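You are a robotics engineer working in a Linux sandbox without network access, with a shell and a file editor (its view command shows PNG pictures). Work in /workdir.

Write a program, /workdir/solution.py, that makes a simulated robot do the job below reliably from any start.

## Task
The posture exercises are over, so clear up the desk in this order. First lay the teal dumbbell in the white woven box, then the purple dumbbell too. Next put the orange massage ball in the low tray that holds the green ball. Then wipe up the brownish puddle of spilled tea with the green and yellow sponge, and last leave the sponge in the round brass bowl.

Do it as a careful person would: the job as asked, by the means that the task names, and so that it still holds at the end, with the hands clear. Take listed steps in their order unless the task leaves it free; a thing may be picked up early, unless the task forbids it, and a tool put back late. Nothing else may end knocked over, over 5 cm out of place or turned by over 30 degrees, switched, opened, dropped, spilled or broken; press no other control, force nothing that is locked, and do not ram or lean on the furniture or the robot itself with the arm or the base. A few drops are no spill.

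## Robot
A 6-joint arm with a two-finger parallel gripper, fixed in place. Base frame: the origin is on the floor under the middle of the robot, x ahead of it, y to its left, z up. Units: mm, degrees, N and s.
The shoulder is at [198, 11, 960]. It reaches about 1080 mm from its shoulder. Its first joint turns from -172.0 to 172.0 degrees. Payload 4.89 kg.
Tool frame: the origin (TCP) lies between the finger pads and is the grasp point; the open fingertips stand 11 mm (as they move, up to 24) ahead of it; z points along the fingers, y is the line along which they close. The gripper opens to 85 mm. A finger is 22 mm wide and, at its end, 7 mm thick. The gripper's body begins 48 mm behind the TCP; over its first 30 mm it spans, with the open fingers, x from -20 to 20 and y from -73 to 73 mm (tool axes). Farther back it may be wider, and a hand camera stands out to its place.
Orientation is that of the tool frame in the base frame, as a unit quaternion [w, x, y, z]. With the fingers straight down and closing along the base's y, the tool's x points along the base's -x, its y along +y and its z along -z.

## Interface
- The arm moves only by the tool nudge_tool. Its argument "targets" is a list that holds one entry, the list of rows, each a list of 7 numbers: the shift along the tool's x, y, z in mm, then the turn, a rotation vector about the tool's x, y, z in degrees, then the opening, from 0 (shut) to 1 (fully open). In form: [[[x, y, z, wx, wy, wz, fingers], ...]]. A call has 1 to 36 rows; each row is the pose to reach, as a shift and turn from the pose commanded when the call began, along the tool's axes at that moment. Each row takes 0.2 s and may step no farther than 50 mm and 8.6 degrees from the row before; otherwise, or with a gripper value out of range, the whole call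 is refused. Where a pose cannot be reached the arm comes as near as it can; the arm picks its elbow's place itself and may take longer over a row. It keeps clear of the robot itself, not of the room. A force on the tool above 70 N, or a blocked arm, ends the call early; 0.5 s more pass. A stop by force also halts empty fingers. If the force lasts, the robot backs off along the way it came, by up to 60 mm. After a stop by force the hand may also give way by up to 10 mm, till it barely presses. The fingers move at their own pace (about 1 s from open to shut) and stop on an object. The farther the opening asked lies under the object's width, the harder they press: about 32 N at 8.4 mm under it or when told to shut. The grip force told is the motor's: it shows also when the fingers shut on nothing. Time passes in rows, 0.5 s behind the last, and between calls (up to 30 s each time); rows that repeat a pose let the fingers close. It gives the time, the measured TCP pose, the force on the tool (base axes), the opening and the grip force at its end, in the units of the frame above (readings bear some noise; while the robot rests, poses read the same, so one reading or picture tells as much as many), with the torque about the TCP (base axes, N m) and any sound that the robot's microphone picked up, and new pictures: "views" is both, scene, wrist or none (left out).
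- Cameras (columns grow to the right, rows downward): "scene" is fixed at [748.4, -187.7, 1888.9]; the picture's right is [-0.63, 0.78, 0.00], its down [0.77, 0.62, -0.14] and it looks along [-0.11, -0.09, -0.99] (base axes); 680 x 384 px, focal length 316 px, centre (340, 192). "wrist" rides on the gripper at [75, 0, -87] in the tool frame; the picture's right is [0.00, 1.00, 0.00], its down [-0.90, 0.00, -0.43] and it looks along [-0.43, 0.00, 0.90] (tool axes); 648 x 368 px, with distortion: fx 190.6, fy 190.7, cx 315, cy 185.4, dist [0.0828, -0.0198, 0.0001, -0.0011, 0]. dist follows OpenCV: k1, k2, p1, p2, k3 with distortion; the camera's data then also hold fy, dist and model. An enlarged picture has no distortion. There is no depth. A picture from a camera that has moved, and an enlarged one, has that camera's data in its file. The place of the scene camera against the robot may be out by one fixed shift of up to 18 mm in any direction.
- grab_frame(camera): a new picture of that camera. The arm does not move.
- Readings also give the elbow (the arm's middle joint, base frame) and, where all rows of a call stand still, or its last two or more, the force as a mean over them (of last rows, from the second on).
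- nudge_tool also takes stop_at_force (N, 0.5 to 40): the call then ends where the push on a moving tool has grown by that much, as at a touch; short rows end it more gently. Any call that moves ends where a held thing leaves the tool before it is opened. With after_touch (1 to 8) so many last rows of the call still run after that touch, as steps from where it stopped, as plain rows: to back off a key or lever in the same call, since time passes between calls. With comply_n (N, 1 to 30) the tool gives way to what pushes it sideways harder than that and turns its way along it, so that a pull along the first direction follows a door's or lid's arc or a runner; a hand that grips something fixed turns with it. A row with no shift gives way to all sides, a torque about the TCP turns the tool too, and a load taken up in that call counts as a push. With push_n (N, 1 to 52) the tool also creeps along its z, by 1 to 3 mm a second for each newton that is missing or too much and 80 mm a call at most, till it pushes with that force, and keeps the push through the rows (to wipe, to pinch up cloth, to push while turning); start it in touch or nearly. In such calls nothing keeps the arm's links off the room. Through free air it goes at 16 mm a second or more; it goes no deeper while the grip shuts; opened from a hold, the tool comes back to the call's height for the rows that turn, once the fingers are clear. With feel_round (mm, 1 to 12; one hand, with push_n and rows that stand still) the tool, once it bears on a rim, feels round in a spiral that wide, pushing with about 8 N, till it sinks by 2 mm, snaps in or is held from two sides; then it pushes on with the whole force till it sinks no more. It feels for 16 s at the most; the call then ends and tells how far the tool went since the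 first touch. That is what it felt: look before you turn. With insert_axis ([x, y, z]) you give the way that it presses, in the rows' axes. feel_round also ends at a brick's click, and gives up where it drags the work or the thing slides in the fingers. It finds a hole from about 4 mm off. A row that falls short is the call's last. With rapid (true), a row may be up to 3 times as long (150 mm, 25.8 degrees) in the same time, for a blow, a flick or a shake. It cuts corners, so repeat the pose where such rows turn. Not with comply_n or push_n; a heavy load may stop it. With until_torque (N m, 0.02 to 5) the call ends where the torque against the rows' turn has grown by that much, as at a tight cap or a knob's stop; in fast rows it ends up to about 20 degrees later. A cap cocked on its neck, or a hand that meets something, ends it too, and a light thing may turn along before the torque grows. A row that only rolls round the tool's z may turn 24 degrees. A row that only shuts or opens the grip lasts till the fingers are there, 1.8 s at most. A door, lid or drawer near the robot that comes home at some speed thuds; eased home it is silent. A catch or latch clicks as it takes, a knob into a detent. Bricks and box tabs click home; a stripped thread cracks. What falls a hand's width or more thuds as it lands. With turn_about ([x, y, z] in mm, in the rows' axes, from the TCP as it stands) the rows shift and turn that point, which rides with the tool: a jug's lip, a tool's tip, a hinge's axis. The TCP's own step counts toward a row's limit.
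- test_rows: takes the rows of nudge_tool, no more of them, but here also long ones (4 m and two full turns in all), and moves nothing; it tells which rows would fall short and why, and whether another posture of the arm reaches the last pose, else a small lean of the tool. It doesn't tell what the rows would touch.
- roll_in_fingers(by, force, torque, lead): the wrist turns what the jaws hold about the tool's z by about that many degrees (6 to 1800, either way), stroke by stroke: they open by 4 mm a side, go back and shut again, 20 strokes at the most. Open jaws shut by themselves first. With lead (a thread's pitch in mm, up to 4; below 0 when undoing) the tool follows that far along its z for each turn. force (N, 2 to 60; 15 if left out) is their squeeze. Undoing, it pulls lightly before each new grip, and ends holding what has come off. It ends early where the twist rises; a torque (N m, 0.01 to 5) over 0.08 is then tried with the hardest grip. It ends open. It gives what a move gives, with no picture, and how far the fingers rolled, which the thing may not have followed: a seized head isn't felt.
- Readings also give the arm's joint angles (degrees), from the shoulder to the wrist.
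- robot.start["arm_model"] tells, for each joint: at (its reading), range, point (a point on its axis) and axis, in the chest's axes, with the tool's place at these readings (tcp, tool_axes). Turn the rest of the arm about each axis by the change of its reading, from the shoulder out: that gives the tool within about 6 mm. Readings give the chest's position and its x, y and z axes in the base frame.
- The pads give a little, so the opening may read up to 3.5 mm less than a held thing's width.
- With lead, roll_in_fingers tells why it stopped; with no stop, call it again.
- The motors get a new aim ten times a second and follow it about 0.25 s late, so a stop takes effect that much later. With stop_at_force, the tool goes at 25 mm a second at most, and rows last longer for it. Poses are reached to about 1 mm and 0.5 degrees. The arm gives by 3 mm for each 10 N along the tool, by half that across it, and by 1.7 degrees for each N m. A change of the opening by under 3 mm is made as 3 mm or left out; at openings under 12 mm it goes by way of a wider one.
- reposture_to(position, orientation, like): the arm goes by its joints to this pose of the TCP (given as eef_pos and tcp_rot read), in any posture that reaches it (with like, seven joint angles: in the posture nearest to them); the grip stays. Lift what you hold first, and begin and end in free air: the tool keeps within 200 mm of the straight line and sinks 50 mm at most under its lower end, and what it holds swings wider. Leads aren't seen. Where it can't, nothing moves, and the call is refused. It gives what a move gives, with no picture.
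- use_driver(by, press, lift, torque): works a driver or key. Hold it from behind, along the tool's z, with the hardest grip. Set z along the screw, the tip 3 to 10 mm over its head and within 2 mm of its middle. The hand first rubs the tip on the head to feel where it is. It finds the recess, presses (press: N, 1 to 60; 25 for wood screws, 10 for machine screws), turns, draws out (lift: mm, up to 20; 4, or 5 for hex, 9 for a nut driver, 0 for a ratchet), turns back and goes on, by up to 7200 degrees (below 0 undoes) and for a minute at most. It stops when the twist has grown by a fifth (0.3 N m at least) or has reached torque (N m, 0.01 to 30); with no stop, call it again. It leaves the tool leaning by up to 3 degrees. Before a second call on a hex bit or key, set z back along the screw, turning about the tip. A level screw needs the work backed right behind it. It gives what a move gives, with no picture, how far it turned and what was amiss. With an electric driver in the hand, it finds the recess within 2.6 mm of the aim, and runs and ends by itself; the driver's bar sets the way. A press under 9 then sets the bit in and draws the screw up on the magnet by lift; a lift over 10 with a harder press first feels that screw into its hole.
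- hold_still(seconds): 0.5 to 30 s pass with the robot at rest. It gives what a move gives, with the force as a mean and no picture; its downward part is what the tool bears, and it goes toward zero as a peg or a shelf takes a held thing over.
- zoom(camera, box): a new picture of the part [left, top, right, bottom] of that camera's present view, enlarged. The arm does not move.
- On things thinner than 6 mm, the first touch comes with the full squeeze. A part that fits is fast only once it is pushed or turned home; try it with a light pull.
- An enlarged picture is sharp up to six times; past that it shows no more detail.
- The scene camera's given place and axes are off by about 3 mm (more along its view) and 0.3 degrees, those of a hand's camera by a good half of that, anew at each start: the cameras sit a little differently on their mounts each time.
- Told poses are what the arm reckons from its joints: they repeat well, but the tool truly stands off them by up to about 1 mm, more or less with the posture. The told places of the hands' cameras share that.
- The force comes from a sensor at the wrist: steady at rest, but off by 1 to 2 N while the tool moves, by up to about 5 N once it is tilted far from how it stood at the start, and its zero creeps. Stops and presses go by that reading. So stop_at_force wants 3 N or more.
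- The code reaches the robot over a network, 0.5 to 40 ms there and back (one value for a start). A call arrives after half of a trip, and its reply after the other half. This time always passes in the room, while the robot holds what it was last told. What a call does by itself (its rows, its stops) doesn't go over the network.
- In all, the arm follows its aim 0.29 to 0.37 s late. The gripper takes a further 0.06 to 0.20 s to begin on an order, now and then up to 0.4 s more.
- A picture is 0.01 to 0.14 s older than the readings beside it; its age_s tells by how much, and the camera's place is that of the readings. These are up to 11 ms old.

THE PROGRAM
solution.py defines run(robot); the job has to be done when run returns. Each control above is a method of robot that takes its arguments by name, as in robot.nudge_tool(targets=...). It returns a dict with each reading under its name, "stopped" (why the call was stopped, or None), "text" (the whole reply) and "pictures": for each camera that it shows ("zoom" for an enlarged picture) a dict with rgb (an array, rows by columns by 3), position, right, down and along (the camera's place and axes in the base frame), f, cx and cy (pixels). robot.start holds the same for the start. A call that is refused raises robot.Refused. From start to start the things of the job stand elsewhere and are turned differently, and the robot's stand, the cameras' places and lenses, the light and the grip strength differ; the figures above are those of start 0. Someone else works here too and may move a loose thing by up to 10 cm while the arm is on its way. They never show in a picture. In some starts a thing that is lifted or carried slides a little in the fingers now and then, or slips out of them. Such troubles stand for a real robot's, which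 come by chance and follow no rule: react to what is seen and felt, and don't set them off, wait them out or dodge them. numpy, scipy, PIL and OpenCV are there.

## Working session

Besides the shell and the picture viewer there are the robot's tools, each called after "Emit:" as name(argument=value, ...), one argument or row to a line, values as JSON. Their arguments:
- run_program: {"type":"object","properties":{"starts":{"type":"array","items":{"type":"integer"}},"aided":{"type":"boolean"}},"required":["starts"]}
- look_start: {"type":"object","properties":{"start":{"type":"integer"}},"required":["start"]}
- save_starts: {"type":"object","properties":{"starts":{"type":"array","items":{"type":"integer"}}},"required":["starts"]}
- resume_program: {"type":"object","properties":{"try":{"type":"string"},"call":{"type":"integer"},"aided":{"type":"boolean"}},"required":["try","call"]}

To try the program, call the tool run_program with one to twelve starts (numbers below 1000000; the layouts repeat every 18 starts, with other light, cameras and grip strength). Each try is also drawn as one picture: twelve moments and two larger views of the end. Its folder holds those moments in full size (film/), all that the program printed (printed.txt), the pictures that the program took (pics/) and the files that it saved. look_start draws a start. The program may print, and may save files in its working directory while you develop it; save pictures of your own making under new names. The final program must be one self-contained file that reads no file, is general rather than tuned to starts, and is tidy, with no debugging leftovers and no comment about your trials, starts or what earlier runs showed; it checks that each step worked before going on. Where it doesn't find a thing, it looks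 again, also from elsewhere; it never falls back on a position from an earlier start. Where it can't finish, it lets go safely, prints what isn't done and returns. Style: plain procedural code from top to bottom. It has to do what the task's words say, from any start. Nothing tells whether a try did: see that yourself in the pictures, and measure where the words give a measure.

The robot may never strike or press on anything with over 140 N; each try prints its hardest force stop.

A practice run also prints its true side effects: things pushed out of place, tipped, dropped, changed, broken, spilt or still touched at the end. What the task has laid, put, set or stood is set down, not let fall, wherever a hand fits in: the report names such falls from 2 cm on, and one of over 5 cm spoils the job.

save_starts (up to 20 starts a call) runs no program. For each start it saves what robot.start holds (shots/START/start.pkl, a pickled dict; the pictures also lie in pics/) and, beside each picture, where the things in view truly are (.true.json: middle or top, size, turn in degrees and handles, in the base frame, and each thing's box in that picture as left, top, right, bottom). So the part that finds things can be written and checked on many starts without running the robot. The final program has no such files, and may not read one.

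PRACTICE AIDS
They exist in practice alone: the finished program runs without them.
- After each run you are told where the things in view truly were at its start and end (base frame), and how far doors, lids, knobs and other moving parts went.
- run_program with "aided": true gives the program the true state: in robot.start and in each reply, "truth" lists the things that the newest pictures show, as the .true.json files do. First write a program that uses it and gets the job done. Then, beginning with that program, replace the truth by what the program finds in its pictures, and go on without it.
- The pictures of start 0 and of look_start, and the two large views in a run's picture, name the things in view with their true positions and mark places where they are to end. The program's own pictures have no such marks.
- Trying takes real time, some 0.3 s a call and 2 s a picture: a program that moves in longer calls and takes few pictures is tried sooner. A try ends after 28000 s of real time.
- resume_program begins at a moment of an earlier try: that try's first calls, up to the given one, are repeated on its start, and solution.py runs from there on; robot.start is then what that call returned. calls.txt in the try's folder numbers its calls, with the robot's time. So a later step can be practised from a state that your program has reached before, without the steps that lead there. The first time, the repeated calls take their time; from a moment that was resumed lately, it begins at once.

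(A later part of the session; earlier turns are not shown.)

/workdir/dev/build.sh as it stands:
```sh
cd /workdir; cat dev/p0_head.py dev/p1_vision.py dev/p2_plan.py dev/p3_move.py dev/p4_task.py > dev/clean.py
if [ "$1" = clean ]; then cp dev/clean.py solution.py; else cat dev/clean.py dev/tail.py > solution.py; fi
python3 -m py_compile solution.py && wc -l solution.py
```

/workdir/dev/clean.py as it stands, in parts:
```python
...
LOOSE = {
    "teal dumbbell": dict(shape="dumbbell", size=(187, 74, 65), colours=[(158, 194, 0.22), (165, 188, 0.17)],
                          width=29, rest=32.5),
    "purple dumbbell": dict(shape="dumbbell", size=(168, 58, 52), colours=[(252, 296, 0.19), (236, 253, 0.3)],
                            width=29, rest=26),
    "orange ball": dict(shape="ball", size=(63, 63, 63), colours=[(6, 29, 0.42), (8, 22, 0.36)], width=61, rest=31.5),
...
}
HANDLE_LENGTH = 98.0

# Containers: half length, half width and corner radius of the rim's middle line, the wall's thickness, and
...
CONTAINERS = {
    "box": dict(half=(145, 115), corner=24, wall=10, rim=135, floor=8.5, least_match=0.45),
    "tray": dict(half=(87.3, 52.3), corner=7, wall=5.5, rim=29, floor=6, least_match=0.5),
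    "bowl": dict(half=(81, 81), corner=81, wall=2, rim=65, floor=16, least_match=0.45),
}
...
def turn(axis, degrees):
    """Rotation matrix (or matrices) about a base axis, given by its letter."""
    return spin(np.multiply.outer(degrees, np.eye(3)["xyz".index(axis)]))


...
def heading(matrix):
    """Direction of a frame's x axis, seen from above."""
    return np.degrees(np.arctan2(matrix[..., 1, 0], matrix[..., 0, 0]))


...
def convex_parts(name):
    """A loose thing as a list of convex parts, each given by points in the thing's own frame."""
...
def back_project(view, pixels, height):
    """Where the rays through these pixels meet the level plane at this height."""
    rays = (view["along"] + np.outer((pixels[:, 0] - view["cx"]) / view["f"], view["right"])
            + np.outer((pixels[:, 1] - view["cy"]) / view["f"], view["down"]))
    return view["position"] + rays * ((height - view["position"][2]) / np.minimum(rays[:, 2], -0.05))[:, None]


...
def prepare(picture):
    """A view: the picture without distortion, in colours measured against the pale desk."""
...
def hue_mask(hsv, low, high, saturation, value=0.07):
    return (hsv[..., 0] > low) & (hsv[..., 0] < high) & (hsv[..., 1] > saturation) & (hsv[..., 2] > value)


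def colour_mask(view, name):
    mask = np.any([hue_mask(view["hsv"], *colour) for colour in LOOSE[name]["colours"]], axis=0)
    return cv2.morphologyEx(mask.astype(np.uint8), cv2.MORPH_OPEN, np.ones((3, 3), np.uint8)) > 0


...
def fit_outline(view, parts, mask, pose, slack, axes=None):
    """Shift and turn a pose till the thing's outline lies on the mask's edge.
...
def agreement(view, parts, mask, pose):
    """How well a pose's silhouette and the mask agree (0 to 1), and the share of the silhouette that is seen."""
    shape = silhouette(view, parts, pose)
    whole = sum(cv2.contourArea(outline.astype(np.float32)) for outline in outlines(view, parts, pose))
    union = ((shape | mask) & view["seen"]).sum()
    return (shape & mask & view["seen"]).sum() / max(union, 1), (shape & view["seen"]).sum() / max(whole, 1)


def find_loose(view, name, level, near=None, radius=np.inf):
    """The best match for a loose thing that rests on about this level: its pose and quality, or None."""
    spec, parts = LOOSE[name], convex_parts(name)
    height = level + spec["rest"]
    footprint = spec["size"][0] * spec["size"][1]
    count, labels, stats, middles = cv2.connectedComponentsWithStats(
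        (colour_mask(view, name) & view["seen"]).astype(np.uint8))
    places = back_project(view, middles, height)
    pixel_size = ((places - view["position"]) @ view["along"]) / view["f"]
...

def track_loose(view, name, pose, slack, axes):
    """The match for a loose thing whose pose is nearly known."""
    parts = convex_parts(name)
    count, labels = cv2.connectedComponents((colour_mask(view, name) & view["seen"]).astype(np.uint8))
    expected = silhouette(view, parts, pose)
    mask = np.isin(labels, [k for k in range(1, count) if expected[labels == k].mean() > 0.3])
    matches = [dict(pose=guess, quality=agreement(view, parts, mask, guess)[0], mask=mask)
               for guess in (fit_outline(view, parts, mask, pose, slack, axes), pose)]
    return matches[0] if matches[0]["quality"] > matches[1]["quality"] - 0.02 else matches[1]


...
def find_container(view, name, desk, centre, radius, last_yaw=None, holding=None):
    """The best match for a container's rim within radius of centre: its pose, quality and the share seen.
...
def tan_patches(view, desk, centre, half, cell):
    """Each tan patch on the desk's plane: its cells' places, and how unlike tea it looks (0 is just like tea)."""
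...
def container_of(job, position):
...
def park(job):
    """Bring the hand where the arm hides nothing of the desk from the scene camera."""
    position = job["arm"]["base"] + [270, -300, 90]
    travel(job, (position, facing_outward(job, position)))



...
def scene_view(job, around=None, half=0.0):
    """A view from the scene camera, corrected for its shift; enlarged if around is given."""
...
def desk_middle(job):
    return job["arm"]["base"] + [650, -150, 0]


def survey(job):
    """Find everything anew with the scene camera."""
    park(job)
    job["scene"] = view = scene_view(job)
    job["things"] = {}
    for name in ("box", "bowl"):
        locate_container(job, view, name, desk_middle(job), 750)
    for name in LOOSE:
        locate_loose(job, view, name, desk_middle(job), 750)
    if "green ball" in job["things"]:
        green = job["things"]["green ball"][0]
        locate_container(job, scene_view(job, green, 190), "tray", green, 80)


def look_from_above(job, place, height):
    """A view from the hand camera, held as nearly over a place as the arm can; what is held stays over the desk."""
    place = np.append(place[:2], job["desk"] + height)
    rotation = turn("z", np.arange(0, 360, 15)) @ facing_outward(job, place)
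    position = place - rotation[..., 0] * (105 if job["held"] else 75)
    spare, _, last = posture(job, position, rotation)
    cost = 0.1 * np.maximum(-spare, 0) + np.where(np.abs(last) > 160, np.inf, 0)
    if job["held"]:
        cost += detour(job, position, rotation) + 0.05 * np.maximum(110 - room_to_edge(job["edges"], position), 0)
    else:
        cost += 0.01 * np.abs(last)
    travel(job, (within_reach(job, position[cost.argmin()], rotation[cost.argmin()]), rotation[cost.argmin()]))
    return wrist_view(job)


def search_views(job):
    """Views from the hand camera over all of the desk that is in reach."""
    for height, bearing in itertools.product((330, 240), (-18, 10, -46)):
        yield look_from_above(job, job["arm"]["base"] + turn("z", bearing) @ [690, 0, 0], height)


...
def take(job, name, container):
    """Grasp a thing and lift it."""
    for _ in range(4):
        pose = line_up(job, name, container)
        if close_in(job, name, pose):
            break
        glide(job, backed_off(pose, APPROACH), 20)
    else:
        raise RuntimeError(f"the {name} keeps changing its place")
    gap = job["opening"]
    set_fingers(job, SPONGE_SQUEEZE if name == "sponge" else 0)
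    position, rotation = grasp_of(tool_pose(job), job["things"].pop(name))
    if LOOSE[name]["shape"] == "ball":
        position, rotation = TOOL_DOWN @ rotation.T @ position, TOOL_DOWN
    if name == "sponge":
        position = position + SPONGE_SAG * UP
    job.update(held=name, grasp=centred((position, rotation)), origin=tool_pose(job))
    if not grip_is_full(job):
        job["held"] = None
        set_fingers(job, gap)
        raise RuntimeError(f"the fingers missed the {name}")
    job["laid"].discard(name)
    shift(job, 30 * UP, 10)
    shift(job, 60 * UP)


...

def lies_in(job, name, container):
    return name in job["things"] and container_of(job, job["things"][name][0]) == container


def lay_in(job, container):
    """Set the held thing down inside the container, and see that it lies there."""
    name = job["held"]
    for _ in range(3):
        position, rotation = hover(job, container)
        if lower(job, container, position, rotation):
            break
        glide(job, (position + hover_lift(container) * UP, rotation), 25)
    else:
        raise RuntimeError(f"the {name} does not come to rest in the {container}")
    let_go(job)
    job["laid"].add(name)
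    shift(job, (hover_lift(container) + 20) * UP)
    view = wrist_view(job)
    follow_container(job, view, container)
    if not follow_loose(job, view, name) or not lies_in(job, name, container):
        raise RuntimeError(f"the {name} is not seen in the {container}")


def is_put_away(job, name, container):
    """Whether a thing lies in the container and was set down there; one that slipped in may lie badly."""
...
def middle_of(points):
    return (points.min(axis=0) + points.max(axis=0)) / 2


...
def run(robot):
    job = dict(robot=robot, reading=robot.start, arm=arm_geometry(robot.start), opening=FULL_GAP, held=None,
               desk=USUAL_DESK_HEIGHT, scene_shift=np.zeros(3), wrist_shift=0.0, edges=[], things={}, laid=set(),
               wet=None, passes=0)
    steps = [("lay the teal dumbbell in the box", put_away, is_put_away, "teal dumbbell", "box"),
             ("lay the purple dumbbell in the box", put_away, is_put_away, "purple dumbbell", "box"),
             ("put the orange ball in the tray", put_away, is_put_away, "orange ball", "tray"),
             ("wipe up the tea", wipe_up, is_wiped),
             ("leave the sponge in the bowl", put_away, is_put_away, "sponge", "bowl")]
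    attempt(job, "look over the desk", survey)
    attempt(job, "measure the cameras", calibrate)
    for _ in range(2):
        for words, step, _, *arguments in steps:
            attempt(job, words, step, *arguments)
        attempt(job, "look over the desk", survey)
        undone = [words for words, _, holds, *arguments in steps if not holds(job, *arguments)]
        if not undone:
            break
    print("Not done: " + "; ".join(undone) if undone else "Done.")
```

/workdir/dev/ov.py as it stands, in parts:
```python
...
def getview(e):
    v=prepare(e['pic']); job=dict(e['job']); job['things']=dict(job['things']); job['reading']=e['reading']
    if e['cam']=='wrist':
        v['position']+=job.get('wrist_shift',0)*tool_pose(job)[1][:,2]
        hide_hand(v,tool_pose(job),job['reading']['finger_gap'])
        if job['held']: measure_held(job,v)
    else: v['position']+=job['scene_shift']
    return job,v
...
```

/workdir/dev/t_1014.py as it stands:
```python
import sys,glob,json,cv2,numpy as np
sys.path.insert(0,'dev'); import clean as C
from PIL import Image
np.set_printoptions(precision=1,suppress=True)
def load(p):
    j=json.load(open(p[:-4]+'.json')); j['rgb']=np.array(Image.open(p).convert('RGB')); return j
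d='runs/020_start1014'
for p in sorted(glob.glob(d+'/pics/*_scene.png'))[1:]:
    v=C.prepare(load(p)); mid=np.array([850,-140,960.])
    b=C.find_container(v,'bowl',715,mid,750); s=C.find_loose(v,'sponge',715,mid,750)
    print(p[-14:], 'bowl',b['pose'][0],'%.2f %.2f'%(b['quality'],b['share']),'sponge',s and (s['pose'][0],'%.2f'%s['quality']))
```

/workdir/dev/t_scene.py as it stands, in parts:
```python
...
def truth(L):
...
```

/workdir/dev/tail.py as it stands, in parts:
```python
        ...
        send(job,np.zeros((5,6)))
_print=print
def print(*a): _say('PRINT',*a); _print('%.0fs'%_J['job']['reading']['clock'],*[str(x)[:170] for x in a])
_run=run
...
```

View /workdir/dev/t.png

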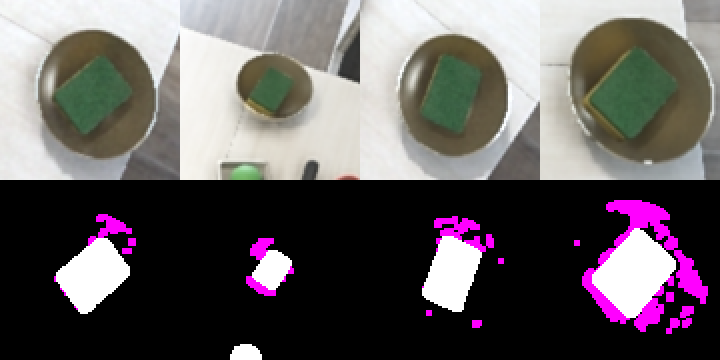

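```bash
cd /workdir; cp dev/clean.py dev/clean_v1.py; python3 - <<'E'
s=open('dev/p1_vision.py').read()
a=s.index("def find_loose("); b=s.index("def track_loose(")
s=s[:a]+'''def blobs_of(view, name, colours, level, near, radius):
    """Masks of the patches in these colours that are about as large as the thing and lie near enough."""
    spec = LOOSE[name]
    footprint = spec["size"][0] * spec["size"][1]
    count, labels, stats, middles = cv2.connectedComponentsWithStats(colour_mask(view, colours))
    places = back_project(view, middles, level + spec["rest"])
    pixel_size = ((places - view["position"]) @ view["along"]) / view["f"]
    areas = stats[:, cv2.CC_STAT_AREA] * pixel_size ** 2
    for label in range(1, count):
        if 0.15 * footprint < areas[label] < 6 * footprint and np.linalg.norm(places[label, :2] - near[:2]) <= radius:
            members = [label]
            if spec["shape"] == "dumbbell":
                members = [k for k in range(1, count) if areas[k] > 0.03 * footprint
                           and np.linalg.norm(places[k] - places[label]) < spec["size"][0]]
            yield np.isin(labels, members)


def best_match(matches):
    return max((match for match in matches if match and match["share"] > 0.4),
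               key=lambda match: match["quality"], default=None)


def fit_blob(view, name, mask, level):
    """The best match to one patch of a thing that lies flat on this level, or None."""
    parts, shape = convex_parts(name), LOOSE[name]["shape"]
    points = back_project(view, np.argwhere(mask)[:, ::-1], level + LOOSE[name]["rest"])
    axis = np.linalg.eigh(np.cov(points[:, :2].T))[1][:, -1]
    yaw = np.degrees(np.arctan2(axis[1], axis[0]))
    slack = (50, 50, 0, 0, 0, 0 if shape == "ball" else 40)
    matches = []
    for extra in (0, 60, 120) if shape == "sponge" else (0,):
        pose = fit_outline(view, parts, mask, (points.mean(axis=0), turn("z", yaw + extra)), slack)
        quality, share = agreement(view, parts, mask, pose)
        matches.append(dict(pose=pose, quality=quality, share=share, mask=mask))
    return best_match(matches)


def find_loose(view, name, level, near, radius):
    """The best match for a loose thing that rests on about this level: its pose and quality, or None."""
    colours = LOOSE[name]["colours"]
    matches = []
    # Brass can pass for the sponge's yellow, so the sponge is also sought by its green alone.
    for palette in (colours, colours[:-1]) if name == "sponge" else (colours,):
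        for mask in blobs_of(view, name, palette, level, near, radius):
            found = fit_blob(view, name, mask, level)
            rival = found and name in LOOK_ALIKE and fit_blob(view, LOOK_ALIKE[name], mask, level)
            if not rival or rival["quality"] < found["quality"] + 0.15:
                matches.append(found)
    return best_match(matches)


'''+s[b:]
s=s.replace('''cv2.connectedComponents((colour_mask(view, name) & view["seen"]).astype(np.uint8))''','''cv2.connectedComponents(colour_mask(view, LOOSE[name]["colours"]))''')
open('dev/p1_vision.py','w').write(s)
import glob
for f in ('dev/p0_head.py','dev/p1_vision.py'):
    s=open(f).read()
    s=s.replace('''def colour_mask(view, name):
    mask = np.any([hue_mask(view["hsv"], *colour) for colour in LOOSE[name]["colours"]], axis=0)
    return cv2.morphologyEx(mask.astype(np.uint8), cv2.MORPH_OPEN, np.ones((3, 3), np.uint8)) > 0
''','''def colour_mask(view, colours):
    mask = np.any([hue_mask(view["hsv"], *colour) for colour in colours], axis=0)
    return cv2.morphologyEx(mask.astype(np.uint8), cv2.MORPH_OPEN, np.ones((3, 3), np.uint8)) * view["seen"]
''')
    s=s.replace('HANDLE_LENGTH = 98.0\n','LOOK_ALIKE = {"sponge": "green ball", "green ball": "sponge"}\nHANDLE_LENGTH = 98.0\n')
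    open(f,'w').write(s)
E
sh dev/build.sh; grep -n "colour_mask\|find_loose(" dev/clean.py; python3 dev/t_1014.py; sed -n 1,25p dev/ov.py
cat > dev/t_cmp.py <<'E'
import sys,pickle,glob,numpy as np
sys.path.insert(0,'dev'); import ov, clean as N, clean_v1 as O
np.set_printoptions(precision=1,suppress=True)
n=0; st={}
for d in sorted(glob.glob(sys.argv[1])):
    for e in pickle.load(open(d+'/views.pkl','rb')):
        if e['cam'] is None: continue
        job,v=ov.getview(e)
        for name in ('sponge','green ball','teal dumbbell'):
            if name not in e['T'] or job['held']==name: continue
            p=e['T'][name][0]
            if e['cam']=='wrist' and np.linalg.norm(p[:2]-v['position'][:2])>330: continue
            if name=='teal dumbbell' and e['call']>12: continue
            lev=p[2]-N.LOOSE[name]['rest']; R=150 if e['cam']=='wrist' else 750
            a=O.find_loose(v,name,lev,p,R); b=N.find_loose(v,name,lev,p,R); n+=1
            f=lambda r:(round(float(r['quality']),2),round(float(r['share']),2),round(float(np.linalg.norm(r['pose'][0]-p)),1)) if r else None
            if f(a)!=f(b) and (not a or not b or abs(f(a)[2]-f(b)[2])>1.5): print(d[5:],e['call'],e['cam'],name,f(a),f(b))
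print(n)
E
timeout 560 python3 dev/t_cmp.py 'runs/016_*'
```

```text
1530 solution.py
197:def colour_mask(view, colours):
266:    count, labels, stats, middles = cv2.connectedComponentsWithStats(colour_mask(view, colours))
299:def find_loose(view, name, level, near, radius):
316:    count, labels = cv2.connectedComponents(colour_mask(view, LOOSE[name]["colours"]))
960:    found = find_loose(view, name, job["desk"], near, radius)
962:        return find_loose(view, name, level_at(job, found["pose"][0]), found["pose"][0], 60) or found
1083:        found = find_loose(view, name, job["desk"], pose[0], 60) if LOOSE[name]["shape"] == "dumbbell" else None
1092:    matches = [(find_loose(view, name, job["desk"], pose[0], 60), pose) for name, pose in rough.items()]
/002_scene.png bowl [797.4 156.3 715. ] 0.75 1.00 sponge (array([543.5, -18. , 731. ]), '0.98')
/175_scene.png bowl [797.3 156.1 715. ] 0.80 1.00 sponge (array([795.5, 163.3, 731. ]), '0.89')
/183_scene.png bowl [797.2 156.  715. ] 0.81 1.00 sponge (array([795.4, 163.5, 731. ]), '0.89')
/191_scene.png bowl [797.2 156.1 715. ] 0.81 1.00 sponge (array([795.7, 163.1, 731. ]), '0.88')
/199_scene.png bowl [797.3 155.9 715. ] 0.80 1.00 sponge (array([795.5, 163.4, 731. ]), '0.89')
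/206_scene.png bowl [797.2 155.9 715. ] 0.80 1.00 sponge (array([795.6, 163.2, 731. ]), '0.88')
import sys,pickle
exec(open('dev/clean.py').read())
def getview(e):
    v=prepare(e['pic']); job=dict(e['job']); job['things']=dict(job['things']); job['reading']=e['reading']
    if e['cam']=='wrist':
        v['position']+=job.get('wrist_shift',0)*tool_pose(job)[1][:,2]
        hide_hand(v,tool_pose(job),job['reading']['finger_gap'])
        if job['held']: measure_held(job,v)
    else: v['position']+=job['scene_shift']
    return job,v
def draw(e,refit=True):
    job,v=getview(e)
    im=np.clip(v['rgb'][:,:,::-1]*210,0,255).astype('u1').copy()
    cs,_=cv2.findContours(v['seen'].astype('u1'),cv2.RETR_LIST,cv2.CHAIN_APPROX_NONE); cv2.drawContours(im,cs,-1,(0,255,255),1)
    def rim(n,pose,col):
        L=rounded_rectangle(CONTAINERS[n]['half'],CONTAINERS[n]['corner'],8); P=pose[0]+np.c_[L,np.full(len(L),CONTAINERS[n]['rim']-.3*CONTAINERS[n]['wall'])]@pose[1].T
        for u in project(v,P): cv2.circle(im,tuple(np.clip(u,-9,999).round().astype(int)),1,col,-1)
    for n in CONTAINERS:
        if n in e['T']: rim(n,(np.append(e['T'][n][0][:2],715),turn('z',e['T'][n][1])),(0,200,0))
        if refit and n in job['things'] and np.linalg.norm(job['things'][n][0][:2]-v['position'][:2])<220 and e['cam']=='wrist':
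            g=job['things'].get('green ball') if n=='tray' else None
            f=find_container(v,n,715,job['things'][n][0],125,heading(job['things'][n][1]))
            if f: rim(n,f['pose'],(0,0,255))
    if job['held'] and e['cam']=='wrist':
        for o in outlines(v,convex_parts(job['held']),held_pose(job)): cv2.polylines(im,[np.clip(o,-999,1999).astype('i4')],True,(255,0,0),1)
016_start42 27 wrist sponge (0.68, 0.48, 21.3) None
016_start42 143 scene sponge (0.91, 1.06, 5.3) (0.93, 1.07, 2.3)
016_start42 144 scene sponge (0.91, 1.02, 5.3) (0.97, 1.02, 2.5)
016_start43 150 scene sponge (0.95, 0.81, 5.8) (0.96, 0.57, 15.5)
016_start44 3 scene sponge (0.96, 1.03, 6.9) (0.97, 1.03, 5.2)
016_start44 5 wrist sponge (0.43, 0.51, 33.7) (0.35, 0.46, 29.3)
016_start44 143 scene sponge (0.55, 1.02, 338.4) None
016_start45 3 scene sponge (0.55, 1.03, 350.7) None
016_start45 143 scene sponge (0.53, 1.02, 296.1) None
016_start46 74 wrist sponge (0.93, 1.04, 1.2) (0.94, 1.03, 2.8)
016_start46 76 wrist sponge (0.93, 1.03, 0.8) (0.93, 1.03, 3.0)
016_start46 146 wrist sponge (0.9, 1.04, 1.1) (0.94, 1.03, 3.2)
016_start46 148 scene sponge (0.71, 1.11, 4.3) (0.75, 1.1, 15.9)
016_start46 149 scene sponge (0.96, 0.7, 3.8) (0.96, 0.54, 13.6)
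016_start47 51 wrist sponge (0.68, 0.72, 21.3) None
016_start47 144 scene sponge (0.95, 0.63, 1.9) (0.97, 0.44, 15.5)
016_start48 3 scene sponge (0.55, 1.02, 329.1) None
016_start49 147 scene sponge (0.53, 1.02, 316.8) None
016_start50 148 wrist sponge (0.91, 1.03, 2.2) (0.96, 1.04, 0.6)
016_start50 151 scene sponge (0.53, 1.02, 371.0) None
016_start51 51 wrist sponge (0.67, 0.69, 23.1) None
016_start52 3 scene sponge (0.56, 1.03, 287.2) None
016_start52 49 wrist sponge (0.61, 0.51, 20.9) None
016_start52 66 wrist sponge (0.92, 1.03, 2.9) (0.95, 1.02, 6.2)
016_start52 68 wrist sponge (0.92, 1.03, 1.9) (0.93, 1.03, 6.2)
569
```

```bash
cd /workdir; python3 - <<'E'
s=open('dev/p1_vision.py').read()
s=s.replace('''    # Brass can pass for the sponge's yellow, so the sponge is also sought by its green alone.
''','''    # Brass can pass for the sponge's yellow, so without a good match the sponge is sought by its green alone.
''')
s=s.replace('''            if not rival or rival["quality"] < found["quality"] + 0.15:
                matches.append(found)
    return best_match(matches)
''','''            if found and (not rival or rival["quality"] < found["quality"] + 0.15):
                matches.append(found)
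        if any(match["quality"] > 0.75 for match in matches):
            break
    return best_match(matches)
''')
s=s.replace('''    return max((match for match in matches if match and match["share"] > 0.4),
               key=lambda match: match["quality"], default=None)
''','''    return max((match for match in matches if match["share"] > 0.4), key=lambda match: match["quality"], default=None)
''')
open('dev/p1_vision.py','w').write(s)
E
sh dev/build.sh; awk 'length>120{print FILENAME": "FNR": "length}' dev/clean.py; (timeout 560 python3 dev/t_cmp.py 'runs/016_*' | grep -v "scene sponge (0.5" > /tmp/a.txt &  timeout 560 python3 dev/t_cmp.py 'runs/014_*' | grep -v "scene sponge (0.5" > /tmp/b.txt; wait); cat /tmp/a.txt /tmp/b.txt
```

```text
1531 solution.py
016_start42 27 wrist sponge (0.68, 0.48, 21.3) None
016_start44 5 wrist sponge (0.43, 0.51, 33.7) (0.35, 0.46, 29.3)
016_start46 148 scene sponge (0.71, 1.11, 4.3) (0.75, 1.1, 15.9)
016_start47 51 wrist sponge (0.68, 0.72, 21.3) None
016_start51 51 wrist sponge (0.67, 0.69, 23.1) None
016_start52 49 wrist sponge (0.61, 0.51, 20.9) None
569
014_start0 51 wrist sponge (0.65, 0.52, 19.1) None
014_start12 70 wrist sponge (0.39, 0.5, 40.3) (0.28, 0.44, 35.7)
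014_start16 49 wrist sponge (0.61, 0.45, 20.3) None
441
```

```bash
cd /workdir; python3 - <<'E'
s=open('dev/p4_task.py').read()
a=s.index("def survey(job):"); b=s.index("def look_from_above(")
old=s[a:b]; s=s[:a]+s[b:]
new='''def lies_in(job, name, container):
    return name in job["things"] and container_of(job, job["things"][name][0]) == container


def survey(job):
    """Find everything anew with the scene camera; what was put away but isn't seen so gets a closer look."""
    park(job)
    job["scene"] = view = scene_view(job)
    job["things"] = {}
    for name in ("box", "bowl"):
        locate_container(job, view, name, desk_middle(job), 750)
    for name in LOOSE:
        locate_loose(job, view, name, desk_middle(job), 750)
    if "green ball" in job["things"]:
        green = job["things"]["green ball"][0]
        locate_container(job, scene_view(job, green, 190), "tray", green, 80)
    for name, (container, centre, axes) in job["laid"].items():
        if not lies_in(job, name, container):
            view = look_from_above(job, centre, CONTAINERS[container]["rim"] + 160)
            locate_container(job, view, container, centre, 125, heading(axes))
            locate_loose(job, view, name, centre, 150)


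'''
s=s.replace('''def lies_in(job, name, container):
    return name in job["things"] and container_of(job, job["things"][name][0]) == container


''','')
s=s.replace("def search_views(job):",new+"def search_views(job):")
s=s.replace('job["laid"].discard(name)','job["laid"].pop(name, None)')
s=s.replace('job["laid"].add(name)','job["laid"][name] = (container, *job["things"][container])')
s=s.replace("things={}, laid=set(),","things={}, laid={},")
open('dev/p4_task.py','w').write(s)
s=open('dev/tail.py').read()
s=s.replace("_print=print\n","""_BLIND=True
_ll=locate_loose
def locate_loose(job,view,name,near,radius):
    if _BLIND and radius==750 and name in job['laid']: return False
    return _ll(job,view,name,near,radius)
_lc=locate_container
def locate_container(job,view,name,near,radius,last_yaw=None):
    if _BLIND and last_yaw is None and 'sponge' in job['laid']: return False
    return _lc(job,view,name,near,radius,last_yaw)
_print=print
""")
open('dev/tail.py','w').write(s)
E
sh dev/build.sh; grep -n '"laid"' dev/clean.py
```

```text
1545 solution.py
1056:    for name, (container, centre, axes) in job["laid"].items():
1191:    job["laid"].pop(name, None)
1259:    job["laid"][name] = (container, *job["things"][container])
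1269:    return name in job["laid"] and lies_in(job, name, container)
```

Emit:
run_program(
  starts=[1014,12,10,17],
  aided=true,
)

```text
start 1014: the program ran to its end; ended at 285 s after 147 calls; force stops 0; side effects: none; picture: runs/021_start1014/film.png
truly, at the start (base frame, mm): dumbbell middle [610.0, -200.0, 748.0], turned 0.0 degrees; woven box middle [620.0, -550.0, 782.0], turned -90.0 degrees; dumbbell middle [610.0, -320.0, 741.0], turned 0.0 degrees; massage ball middle [649.0, -116.0, 746.0], turned 96.0 degrees; ball tray top [839.0, -144.0, 721.0], turned 89.0 degrees; sponge middle [555.0, -13.0, 731.0]; medium metal bowl middle [809.0, 164.0, 748.0], turned 16.0 degrees
truly, at the end (base frame, mm): dumbbell middle [619.0, -499.0, 756.0], turned 0.0 degrees; woven box middle [620.0, -550.0, 782.0], turned -90.0 degrees; dumbbell middle [627.0, -589.0, 749.0], turned 0.0 degrees; massage ball middle [837.0, -179.0, 752.0], turned 144.0 degrees; ball tray top [839.0, -144.0, 721.0], turned 89.0 degrees; sponge middle [810.0, 162.0, 746.0]; medium metal bowl middle [809.0, 164.0, 748.0], turned 16.0 degrees; resistance tube grip middle [948.0, -54.0, 728.0], turned -90.0 degrees; massage ball middle [840.0, -104.0, 752.0], turned 89.0 degrees; yoga block middle [1195.0, 125.0, 827.0], turned -4.0 degrees; yoga block middle [1200.0, 130.0, 752.0], turned 0.0 degrees; ball tray middle [839.0, -144.0, 730.0], turned 89.0 degrees; resistance tube grip middle [1128.0, -54.0, 728.0], turned -90.0 degrees; foam roller middle [1240.0, -40.0, 865.0], turned -90.0 degrees; resistance tube middle [1038.0, -193.0, 721.0]
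truly, parts that move: timer dial turns from 0 (shut) to 270 (open) degrees: 0 at the start, 0 to 0 on the way, 0 at the end; start key slides from 0 (shut) to 2 (open) mm: -0 at the start, -0 to -0 on the way, -0 at the end
285s Done.

start 12: the program ran to its end; ended at 288 s after 148 calls; force stops 0; side effects: none; picture: runs/021_start12/film.png
truly, at the start (base frame, mm): dumbbell middle [702.0, -228.0, 748.0], turned -172.0 degrees; woven box middle [720.0, -550.0, 782.0], turned -90.0 degrees; dumbbell middle [710.0, -320.0, 741.0], turned 0.0 degrees; massage ball middle [833.0, -87.0, 746.0], turned 111.0 degrees; ball tray top [960.0, -120.0, 721.0], turned -90.0 degrees; sponge middle [638.0, -63.0, 731.0]; medium metal bowl middle [1063.0, 160.0, 748.0], turned -172.0 degrees
truly, at the end (base frame, mm): dumbbell middle [721.0, -496.0, 756.0], turned 179.0 degrees; woven box middle [720.0, -550.0, 782.0], turned -90.0 degrees; dumbbell middle [728.0, -577.0, 749.0], turned 1.0 degrees; massage ball middle [960.0, -83.0, 752.0], turned 68.0 degrees; ball tray top [960.0, -120.0, 721.0], turned -90.0 degrees; sponge middle [1066.0, 162.0, 746.0]; medium metal bowl middle [1063.0, 160.0, 748.0], turned -172.0 degrees; resistance tube grip middle [1048.0, -54.0, 728.0], turned -90.0 degrees; ball tray middle [960.0, -120.0, 730.0], turned -90.0 degrees; massage ball middle [960.0, -160.0, 752.0], turned -90.0 degrees; yoga block middle [1295.0, 125.0, 827.0], turned -4.0 degrees; resistance tube grip middle [1228.0, -54.0, 728.0], turned -90.0 degrees; yoga block middle [1300.0, 130.0, 752.0], turned 0.0 degrees; resistance tube middle [1138.0, -193.0, 721.0]
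truly, parts that move: timer dial turns from 0 (shut) to 270 (open) degrees: 0 at the start, 0 to 0 on the way, 0 at the end; start key slides from 0 (shut) to 2 (open) mm: -0 at the start, -0 to -0 on the way, -0 at the end
288s Done.

start 10: the program ran to its end; ended at 291 s after 150 calls; force stops 0; side effects: none; picture: runs/021_start10/film.png
truly, at the start (base frame, mm): dumbbell middle [660.0, -250.0, 748.0], turned 0.0 degrees; woven box middle [675.0, -726.0, 782.0], turned 89.0 degrees; dumbbell middle [683.0, -353.0, 741.0], turned 9.0 degrees; massage ball middle [698.0, -82.0, 746.0], turned 94.0 degrees; ball tray top [887.0, -188.0, 721.0], turned 111.0 degrees; sponge middle [587.0, -94.0, 731.0]; medium metal bowl middle [864.0, 75.0, 748.0], turned 1.0 degrees
truly, at the end (base frame, mm): dumbbell middle [674.0, -673.0, 756.0], turned 179.0 degrees; woven box middle [676.0, -726.0, 782.0], turned 89.0 degrees; dumbbell middle [673.0, -774.0, 749.0], turned -17.0 degrees; massage ball middle [899.0, -220.0, 752.0], turned 147.0 degrees; ball tray top [887.0, -188.0, 721.0], turned 111.0 degrees; sponge middle [864.0, 74.0, 746.0]; medium metal bowl middle [864.0, 75.0, 748.0], turned 1.0 degrees; resistance tube grip middle [998.0, -104.0, 728.0], turned -90.0 degrees; massage ball middle [873.0, -151.0, 752.0], turned 111.0 degrees; yoga block middle [1245.0, 75.0, 827.0], turned -4.0 degrees; ball tray middle [887.0, -188.0, 730.0], turned 111.0 degrees; resistance tube grip middle [1178.0, -104.0, 728.0], turned -90.0 degrees; yoga block middle [1250.0, 80.0, 752.0], turned 0.0 degrees; foam roller middle [1290.0, -90.0, 865.0], turned -90.0 degrees; resistance tube middle [1088.0, -243.0, 721.0]
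truly, parts that move: timer dial turns from 0 (shut) to 270 (open) degrees: 0 at the start, 0 to 0 on the way, 0 at the end; start key slides from 0 (shut) to 2 (open) mm: -0 at the start, -0 to -0 on the way, -0 at the end; left pedal turns from 0 (shut) to 360 (open) degrees: -0 at the start, -0 to -0 on the way, -0 at the end
291s Done.

start 17: the program ran to its end; ended at 291 s after 156 calls; force stops 0; side effects: none; picture: runs/021_start17/film.png
truly, at the start (base frame, mm): dumbbell middle [710.0, -200.0, 748.0], turned 0.0 degrees; woven box middle [720.0, -550.0, 782.0], turned -90.0 degrees; dumbbell middle [746.0, -314.0, 741.0], turned -161.0 degrees; massage ball middle [810.0, 57.0, 746.0], turned -95.0 degrees; ball tray top [903.0, -152.0, 721.0], turned 90.0 degrees; sponge middle [761.0, -98.0, 731.0]; medium metal bowl middle [1048.0, 154.0, 748.0], turned 93.0 degrees
truly, at the end (base frame, mm): dumbbell middle [721.0, -498.0, 756.0], turned 0.0 degrees; woven box middle [720.0, -550.0, 782.0], turned -90.0 degrees; dumbbell middle [719.0, -579.0, 749.0], turned -179.0 degrees; massage ball middle [901.0, -186.0, 752.0], turned -58.0 degrees; ball tray top [903.0, -152.0, 721.0], turned 90.0 degrees; sponge middle [1051.0, 152.0, 746.0]; medium metal bowl middle [1048.0, 154.0, 748.0], turned 93.0 degrees; resistance tube grip middle [1048.0, -54.0, 728.0], turned -90.0 degrees; massage ball middle [903.0, -112.0, 752.0], turned 90.0 degrees; ball tray middle [903.0, -152.0, 730.0], turned 90.0 degrees; yoga block middle [1295.0, 125.0, 827.0], turned -4.0 degrees; resistance tube grip middle [1228.0, -54.0, 728.0], turned -90.0 degrees; yoga block middle [1300.0, 130.0, 752.0], turned 0.0 degrees; resistance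 tube middle [1138.0, -193.0, 721.0]; foam roller middle [1340.0, -40.0, 865.0], turned -90.0 degrees
truly, parts that move: timer dial turns from 0 (shut) to 270 (open) degrees: 0 at the start, 0 to 0 on the way, 0 at the end; start key slides from 0 (shut) to 2 (open) mm: -0 at the start, -0 to -0 on the way, -0 at the end
291s Done.
```

```bash
cd /workdir; sed -i "s/^_BLIND=.*/_BLIND=False/" dev/tail.py; sh dev/build.sh clean; for d in runs/021_*; do tail -11 $d/log.txt | grep -E "cont|loose" | cut -c1-110 | tail -7; echo; done; cat dev/t_scene.py
```

```text
1436 solution.py
279.7 #144  loose teal dumbbell q 0.96 s 0.96 [ 675.6 -672.8  756. ] err [1.6 0.2 0. ] -0.5 tilt 0 
281.0 #146  cont box q 0.82 s 0.64 [ 677.5 -724.6  715. ] err [1.5 1.4] -0.2 tilt 0
281.0 #146  loose purple dumbbell q 0.93 s 0.76 [ 674.5 -774.5  749.5] err [ 1.5 -0.5  0.5] 0.2 tilt 0 
287.4 #148  cont tray q 0.93 s 0.78 [ 886. -187.  715.] err [-1.  1.] 0.1 tilt 0
287.4 #148  loose orange ball q 0.97 s 1.03 [ 898.9 -219.7  752.5] err [-0.1  0.3  0.5] 
291.0 #150  cont bowl q 0.84 s 0.90 [862.7  75.4 715. ] err [-1.3  0.4]
291.0 #150  loose sponge q 0.90 s 1.03 [861.9  73.  747. ] err [-2.1 -1.   1. ] -0.3 tilt 0 

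275.1 #141  loose teal dumbbell q 0.97 s 0.87 [ 619.3 -499.9  756. ] err [ 0.3 -0.9  0. ] -0.2 tilt 0 
276.4 #143  cont box q 0.83 s 0.68 [ 619.5 -548.6  715. ] err [-0.5  1.4] 0.1 tilt 0
276.4 #143  loose purple dumbbell q 0.95 s 0.95 [ 626.3 -589.6  749.5] err [-0.7 -0.6  0.5] -0.0 tilt 0 
281.5 #145  cont tray q 0.95 s 0.97 [ 838.9 -143.9  715. ] err [-0.1  0.1] 0.1 tilt 0
281.5 #145  loose orange ball q 0.98 s 1.03 [ 837.4 -179.4  752.5] err [ 0.4 -0.4  0.5] 
285.2 #147  cont bowl q 0.76 s 0.92 [809.2 164.2 715. ] err [0.2 0.2]
285.2 #147  loose sponge q 0.85 s 1.03 [807.8 161.4 747. ] err [-2.2 -0.6  1. ] 1.6 tilt 0 

279.2 #143  loose teal dumbbell q 0.97 s 0.84 [ 720.4 -499.   756. ] err [-0.6 -3.   0. ] 0.4 tilt 0 
279.2 #144  cont box q 0.85 s 0.70 [ 720.2 -550.8  715. ] err [ 0.2 -0.8] -0.0 tilt 0
279.2 #144  loose purple dumbbell q 0.94 s 0.95 [ 728.3 -579.7  749.5] err [ 0.3 -2.7  0.5] -1.1 tilt 0 
284.2 #146  cont tray q 0.90 s 0.86 [ 960.4 -121.8  715. ] err [ 0.4 -1.8] -0.0 tilt 0
284.2 #146  loose orange ball q 0.95 s 1.03 [961.6 -84.8 752.5] err [ 1.6 -1.8  0.5] 
287.7 #148  cont bowl q 0.79 s 0.59 [1062.9  157.   715. ] err [-0.1 -3. ]
287.7 #148  loose sponge q 0.94 s 0.83 [1064.7  157.7  747. ] err [-1.3 -4.3  1. ] -1.4 tilt 0 

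281.6 #150  loose teal dumbbell q 0.97 s 0.84 [ 720.  -499.3  756. ] err [-1.  -1.3  0. ] -0.2 tilt 0 
282.8 #152  cont box q 0.88 s 0.70 [ 720.8 -548.9  715. ] err [0.8 1.1] -0.2 tilt 0
282.8 #152  loose purple dumbbell q 0.93 s 0.94 [ 718.9 -580.3  749.5] err [-0.1 -1.3  0.5] -0.8 tilt 0 
287.5 #154  cont tray q 0.96 s 0.78 [ 903.1 -150.8  715. ] err [0.1 1.2] 0.4 tilt 0
287.5 #154  loose orange ball q 0.97 s 1.03 [ 901.2 -186.3  752.5] err [ 0.2 -0.3  0.5] 
291.3 #156  cont bowl q 0.75 s 0.64 [1045.6  153.5  715. ] err [-2.4 -0.5]
291.3 #156  loose sponge q 0.95 s 0.97 [1047.8  152.4  747. ] err [-3.2  0.4  1. ] -0.5 tilt 0 

import sys,pickle,json,time
exec(open('dev/clean.py').read())
np.set_printoptions(precision=1,suppress=True,linewidth=200)
def truth(L):
    T={}
    for t in L:
        n=t['name']; p=np.array(t.get('centre',t.get('top')),float); y=t.get('yaw',0)
        if n=='dumbbell': n='teal dumbbell' if t['size'][0]>180 else 'purple dumbbell'
        elif n=='massage ball': n='orange ball' if 'orange ball' not in T else 'green ball'
        elif n=='sponge':
            c=np.array(t['corners'])[:,:2]; a,b=c[1]-c[0],c[2]-c[1]; a=a if a@a>b@b else b; y=np.degrees(np.arctan2(a[1],a[0]))
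        n={'woven box':'box','ball tray':'tray','medium metal bowl':'bowl'}.get(n,n); T[n]=(p,y)
    return T
if __name__=='__main__':
  for s in range(int(sys.argv[1]),int(sys.argv[2])):
    t0=time.time()
    v=prepare(pickle.load(open(f'shots/{s}/start.pkl','rb'))['pictures']['scene'])
    T=truth(json.load(open(f'shots/{s}/pics/000_scene.true.json'))['things'])
    F={n:find_loose(v,n,715,np.array([710,-150]),750) for n in LOOSE}
    for n in ('box','bowl'): F[n]=find_container(v,n,715,np.array([710,-150,0.]),750)
    g=F['green ball']['pose'][0]; F['tray']=find_container(v,'tray',715,g,80,None,g)
    sh=np.median([F[n]['pose'][0][:2]-T[n][0][:2] for n in T if F.get(n)],0)
    o=f'{s} {sh} '
    for n,f in F.items():
        if f is None: o+=n[:4]+' NONE|'; continue
        e=''
        if n in T: e='%.0f'%np.linalg.norm(f['pose'][0][:2]-T[n][0][:2]-sh)+('' if 'ball' in n or n=='bowl' else '/%.0f'%((heading(f['pose'][1])-T[n][1]+90)%180-90))
        o+='%s %.2f %s|'%(n[:4],f['quality'],e)
    print(o,'%.1fs'%(time.time()-t0))
```

Emit:
save_starts(
  starts=[200,201,202,203,204,205,206,207,208,209,210,211,212,213,214,215,216,217,218,219],
)

```text
shots/200: start.pkl, pics/000_scene.true.json, pics/000_wrist.true.json
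shots/201: start.pkl, pics/000_scene.true.json, pics/000_wrist.true.json
shots/202: start.pkl, pics/000_scene.true.json, pics/000_wrist.true.json
shots/203: start.pkl, pics/000_scene.true.json, pics/000_wrist.true.json
shots/204: start.pkl, pics/000_scene.true.json, pics/000_wrist.true.json
shots/205: start.pkl, pics/000_scene.true.json, pics/000_wrist.true.json
shots/206: start.pkl, pics/000_scene.true.json, pics/000_wrist.true.json
shots/207: start.pkl, pics/000_scene.true.json, pics/000_wrist.true.json
shots/208: start.pkl, pics/000_scene.true.json, pics/000_wrist.true.json
shots/209: start.pkl, pics/000_scene.true.json, pics/000_wrist.true.json
shots/210: start.pkl, pics/000_scene.true.json, pics/000_wrist.true.json
shots/211: start.pkl, pics/000_scene.true.json, pics/000_wrist.true.json
shots/212: start.pkl, pics/000_scene.true.json, pics/000_wrist.true.json
shots/213: start.pkl, pics/000_scene.true.json, pics/000_wrist.true.json
shots/214: start.pkl, pics/000_scene.true.json, pics/000_wrist.true.json
shots/215: start.pkl, pics/000_scene.true.json, pics/000_wrist.true.json
shots/216: start.pkl, pics/000_scene.true.json, pics/000_wrist.true.json
shots/217: start.pkl, pics/000_scene.true.json, pics/000_wrist.true.json
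shots/218: start.pkl, pics/000_scene.true.json, pics/000_wrist.true.json
shots/219: start.pkl, pics/000_scene.true.json, pics/000_wrist.true.json
```

Emit:
save_starts(
  starts=[220,221,222,223,224,225,226,227,228,229,230,231,232,233,234,235,236,237,238,239],
)

```text
shots/220: start.pkl, pics/000_scene.true.json, pics/000_wrist.true.json
shots/221: start.pkl, pics/000_scene.true.json, pics/000_wrist.true.json
shots/222: start.pkl, pics/000_scene.true.json, pics/000_wrist.true.json
shots/223: start.pkl, pics/000_scene.true.json, pics/000_wrist.true.json
shots/224: start.pkl, pics/000_scene.true.json, pics/000_wrist.true.json
shots/225: start.pkl, pics/000_scene.true.json, pics/000_wrist.true.json
shots/226: start.pkl, pics/000_scene.true.json, pics/000_wrist.true.json
shots/227: start.pkl, pics/000_scene.true.json, pics/000_wrist.true.json
shots/228: start.pkl, pics/000_scene.true.json, pics/000_wrist.true.json
shots/229: start.pkl, pics/000_scene.true.json, pics/000_wrist.true.json
shots/230: start.pkl, pics/000_scene.true.json, pics/000_wrist.true.json
shots/231: start.pkl, pics/000_scene.true.json, pics/000_wrist.true.json
shots/232: start.pkl, pics/000_scene.true.json, pics/000_wrist.true.json
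shots/233: start.pkl, pics/000_scene.true.json, pics/000_wrist.true.json
shots/234: start.pkl, pics/000_scene.true.json, pics/000_wrist.true.json
shots/235: start.pkl, pics/000_scene.true.json, pics/000_wrist.true.json
shots/236: start.pkl, pics/000_scene.true.json, pics/000_wrist.true.json
shots/237: start.pkl, pics/000_scene.true.json, pics/000_wrist.true.json
shots/238: start.pkl, pics/000_scene.true.json, pics/000_wrist.true.json
shots/239: start.pkl, pics/000_scene.true.json, pics/000_wrist.true.json
```

Emit:
save_starts(
  starts=[240,241,242,243,244,245,246,247,248,249,250,251,252,253,254,255,256,257,258,259],
)

```text
shots/240: start.pkl, pics/000_scene.true.json, pics/000_wrist.true.json
shots/241: start.pkl, pics/000_scene.true.json, pics/000_wrist.true.json
shots/242: start.pkl, pics/000_scene.true.json, pics/000_wrist.true.json
shots/243: start.pkl, pics/000_scene.true.json, pics/000_wrist.true.json
shots/244: start.pkl, pics/000_scene.true.json, pics/000_wrist.true.json
shots/245: start.pkl, pics/000_scene.true.json, pics/000_wrist.true.json
shots/246: start.pkl, pics/000_scene.true.json, pics/000_wrist.true.json
shots/247: start.pkl, pics/000_scene.true.json, pics/000_wrist.true.json
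shots/248: start.pkl, pics/000_scene.true.json, pics/000_wrist.true.json
shots/249: start.pkl, pics/000_scene.true.json, pics/000_wrist.true.json
shots/250: start.pkl, pics/000_scene.true.json, pics/000_wrist.true.json
shots/251: start.pkl, pics/000_scene.true.json, pics/000_wrist.true.json
shots/252: start.pkl, pics/000_scene.true.json, pics/000_wrist.true.json
shots/253: start.pkl, pics/000_scene.true.json, pics/000_wrist.true.json
shots/254: start.pkl, pics/000_scene.true.json, pics/000_wrist.true.json
shots/255: start.pkl, pics/000_scene.true.json, pics/000_wrist.true.json
shots/256: start.pkl, pics/000_scene.true.json, pics/000_wrist.true.json
shots/257: start.pkl, pics/000_scene.true.json, pics/000_wrist.true.json
shots/258: start.pkl, pics/000_scene.true.json, pics/000_wrist.true.json
shots/259: start.pkl, pics/000_scene.true.json, pics/000_wrist.true.json
```

Emit:
save_starts(
  starts=[260,261,262,263,264,265,266,267,268,269,270,271,272,273,274,275,276,277,278,279],
)

```text
shots/260: start.pkl, pics/000_scene.true.json, pics/000_wrist.true.json
shots/261: start.pkl, pics/000_scene.true.json, pics/000_wrist.true.json
shots/262: start.pkl, pics/000_scene.true.json, pics/000_wrist.true.json
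shots/263: start.pkl, pics/000_scene.true.json, pics/000_wrist.true.json
shots/264: start.pkl, pics/000_scene.true.json, pics/000_wrist.true.json
shots/265: start.pkl, pics/000_scene.true.json, pics/000_wrist.true.json
shots/266: start.pkl, pics/000_scene.true.json, pics/000_wrist.true.json
shots/267: start.pkl, pics/000_scene.true.json, pics/000_wrist.true.json
shots/268: start.pkl, pics/000_scene.true.json, pics/000_wrist.true.json
shots/269: start.pkl, pics/000_scene.true.json, pics/000_wrist.true.json
shots/270: start.pkl, pics/000_scene.true.json, pics/000_wrist.true.json
shots/271: start.pkl, pics/000_scene.true.json, pics/000_wrist.true.json
shots/272: start.pkl, pics/000_scene.true.json, pics/000_wrist.true.json
shots/273: start.pkl, pics/000_scene.true.json, pics/000_wrist.true.json
shots/274: start.pkl, pics/000_scene.true.json, pics/000_wrist.true.json
shots/275: start.pkl, pics/000_scene.true.json, pics/000_wrist.true.json
shots/276: start.pkl, pics/000_scene.true.json, pics/000_wrist.true.json
shots/277: start.pkl, pics/000_scene.true.json, pics/000_wrist.true.json
shots/278: start.pkl, pics/000_scene.true.json, pics/000_wrist.true.json
shots/279: start.pkl, pics/000_scene.true.json, pics/000_wrist.true.json
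```

```bash
cd /workdir; cat > dev/t_scene2.py <<'E'
import sys,pickle,json
sys.path.insert(0,'dev'); from t_scene import *
Q={}
for s in range(int(sys.argv[1]),int(sys.argv[2])):
    v=prepare(pickle.load(open(f'shots/{s}/start.pkl','rb'))['pictures']['scene'])
    raw=json.load(open(f'shots/{s}/pics/000_scene.true.json'))['things']; T=truth(raw); mid=np.array([850,-140,960.])
    F={n:find_loose(v,n,715,mid,750) for n in LOOSE}
    for n in ('box','bowl'): F[n]=find_container(v,n,715,mid,750)
    if F['green ball']: g=F['green ball']['pose'][0]; F['tray']=find_container(v,'tray',715,g,80,None,g)
    sh=np.median([F[n]['pose'][0][:2]-T[n][0][:2] for n in T if F.get(n)],0); bad=[]
    for n,f in F.items():
        if f is None: bad.append(n+' NONE'); continue
        e=np.linalg.norm(f['pose'][0][:2]-T[n][0][:2]-sh) if n in T else 0
        Q.setdefault(n,[]).append(f['quality'])
        if e>12 or f['quality']<(0.65 if n in LOOSE else 0.52): bad.append('%s q %.2f e %.0f'%(n,f['quality'],e))
    P=sorted([p for p in tan_patches(v,715,mid,700,2.5) if p['area']>800],key=lambda p:p['oddness'])
    if not P or P[0]['oddness']>2.0 or (len(P)>1 and P[1]['oddness']<3.2) or not 3500<P[0]['area']<8000: bad.append('tea '+str([(round(float(p['oddness']),1),int(p['area']),middle_of(p['points']).round().tolist()) for p in P[:2]]))
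    if bad: print(s,bad)
print({n:np.percentile(q,[0,10,50]).round(2).tolist() for n,q in Q.items()})
E
(timeout 570 python3 dev/t_scene2.py 200 240 > /tmp/a.txt 2>&1 & timeout 570 python3 dev/t_scene2.py 240 280 > /tmp/b.txt 2>&1; wait); cat /tmp/a.txt /tmp/b.txt
```

```text
204 ['tea [(0.3, 5681, [599.0, 81.0]), (2.0, 27812, [819.0, 270.0])]']
206 ['tea [(0.6, 5081, [649.0, 102.0]), (2.7, 19406, [1021.0, 190.0])]']
207 ['tea [(0.3, 5456, [660.0, 98.0]), (3.1, 4456, [1224.0, -671.0])]']
209 ['tea [(0.4, 5362, [655.0, 92.0]), (3.0, 9843, [1250.0, -740.0])]']
210 ['bowl q 0.52 e 1', 'tea [(0.7, 5275, [710.0, 90.0]), (2.8, 19018, [1090.0, 178.0])]']
213 ['bowl q 0.50 e 7', 'tray q 0.46 e 1']
214 ['tea [(0.5, 5793, [600.0, 85.0]), (3.0, 13068, [862.0, 139.0])]']
216 ['tea [(0.6, 4975, [649.0, 40.0]), (3.2, 3537, [970.0, -514.0])]']
218 ['bowl q 0.51 e 3', 'tea [(1.0, 4475, [669.0, 94.0]), (3.2, 6793, [1004.0, -490.0])]']
222 ['box q 0.72 e 930', 'tea [(0.6, 6200, [599.0, 91.0]), (2.7, 5406, [1180.0, -685.0])]']
224 ['tea [(0.4, 5237, [668.0, 86.0]), (3.1, 17675, [1035.0, 158.0])]']
226 ['tray q 0.50 e 2', 'tea [(0.3, 5000, [656.0, 35.0]), (2.1, 18718, [869.0, 101.0])]']
227 ['box q 0.45 e 6', 'tea [(0.9, 4918, [660.0, 95.0]), (2.7, 4181, [990.0, -459.0])]']
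229 ['tea [(0.4, 5356, [660.0, 45.0]), (3.1, 18243, [922.0, 139.0])]']
230 ['tea [(0.5, 5550, [695.0, 91.0]), (2.9, 16068, [859.0, 191.0])]']
231 ['tea [(0.5, 5462, [662.0, 135.0]), (3.2, 14475, [871.0, 424.0])]']
232 ['tea [(0.4, 5750, [616.0, 92.0]), (2.9, 2518, [936.0, -468.0])]']
233 ['tea [(0.5, 5218, [709.0, 86.0]), (2.7, 18775, [1066.0, 179.0])]']
238 ['tea [(0.6, 5868, [649.0, 155.0]), (2.5, 21950, [898.0, 309.0])]']
{'teal dumbbell': [0.78, 0.82, 0.87], 'purple dumbbell': [0.78, 0.82, 0.86], 'orange ball': [0.74, 0.79, 0.83], 'green ball': [0.8, 0.83, 0.88], 'sponge': [0.86, 0.88, 0.92], 'box': [0.45, 0.62, 0.7], 'bowl': [0.5, 0.57, 0.7], 'tray': [0.46, 0.57, 0.7]}
242 ['tray q 0.47 e 2', 'tea [(0.3, 5031, [674.0, 98.0]), (2.9, 5012, [1011.0, -462.0])]']
243 ['tea [(0.2, 5800, [644.0, 85.0]), (3.0, 15806, [865.0, 176.0])]']
244 ['tea [(0.4, 5387, [665.0, 45.0]), (2.3, 25187, [878.0, 179.0])]']
245 ['tea [(0.4, 4918, [660.0, 98.0]), (3.0, 6468, [1005.0, -480.0])]']
246 ['bowl q 0.49 e 5', 'tea [(0.2, 5006, [711.0, 90.0]), (2.6, 15087, [1092.0, 180.0])]']
249 ['tea [(0.3, 5175, [654.0, 138.0]), (2.8, 4656, [1211.0, -629.0])]']
251 ['tray q 0.48 e 1', 'tea [(0.5, 5318, [712.0, 100.0]), (3.1, 6193, [1060.0, -454.0])]']
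252 ['tray q 0.49 e 3', 'tea [(0.4, 5018, [649.0, 32.0]), (2.4, 18806, [875.0, 105.0])]']
256 ['tea [(0.3, 6050, [648.0, 132.0]), (2.9, 15818, [898.0, 202.0])]']
258 ['tea [(0.4, 6256, [604.0, 96.0]), (2.8, 1575, [1165.0, 499.0])]']
262 ['box q 0.49 e 259']
265 ['tea [(0.2, 4975, [664.0, 34.0]), (3.0, 3412, [991.0, -524.0])]']
268 ['box q 0.80 e 908']
276 ['tea [(0.3, 5731, [609.0, 85.0]), (3.1, 16375, [825.0, 180.0])]']
277 ['tea [(0.5, 5475, [661.0, 91.0]), (2.4, 18031, [944.0, 209.0])]']
279 ['tea [(0.4, 6062, [650.0, 105.0]), (3.1, 5106, [1005.0, -451.0])]']
{'teal dumbbell': [0.8, 0.83, 0.87], 'purple dumbbell': [0.79, 0.82, 0.86], 'orange ball': [0.76, 0.81, 0.83], 'green ball': [0.81, 0.84, 0.9], 'sponge': [0.84, 0.88, 0.92], 'box': [0.49, 0.6, 0.71], 'bowl': [0.49, 0.61, 0.71], 'tray': [0.47, 0.54, 0.71]}
```

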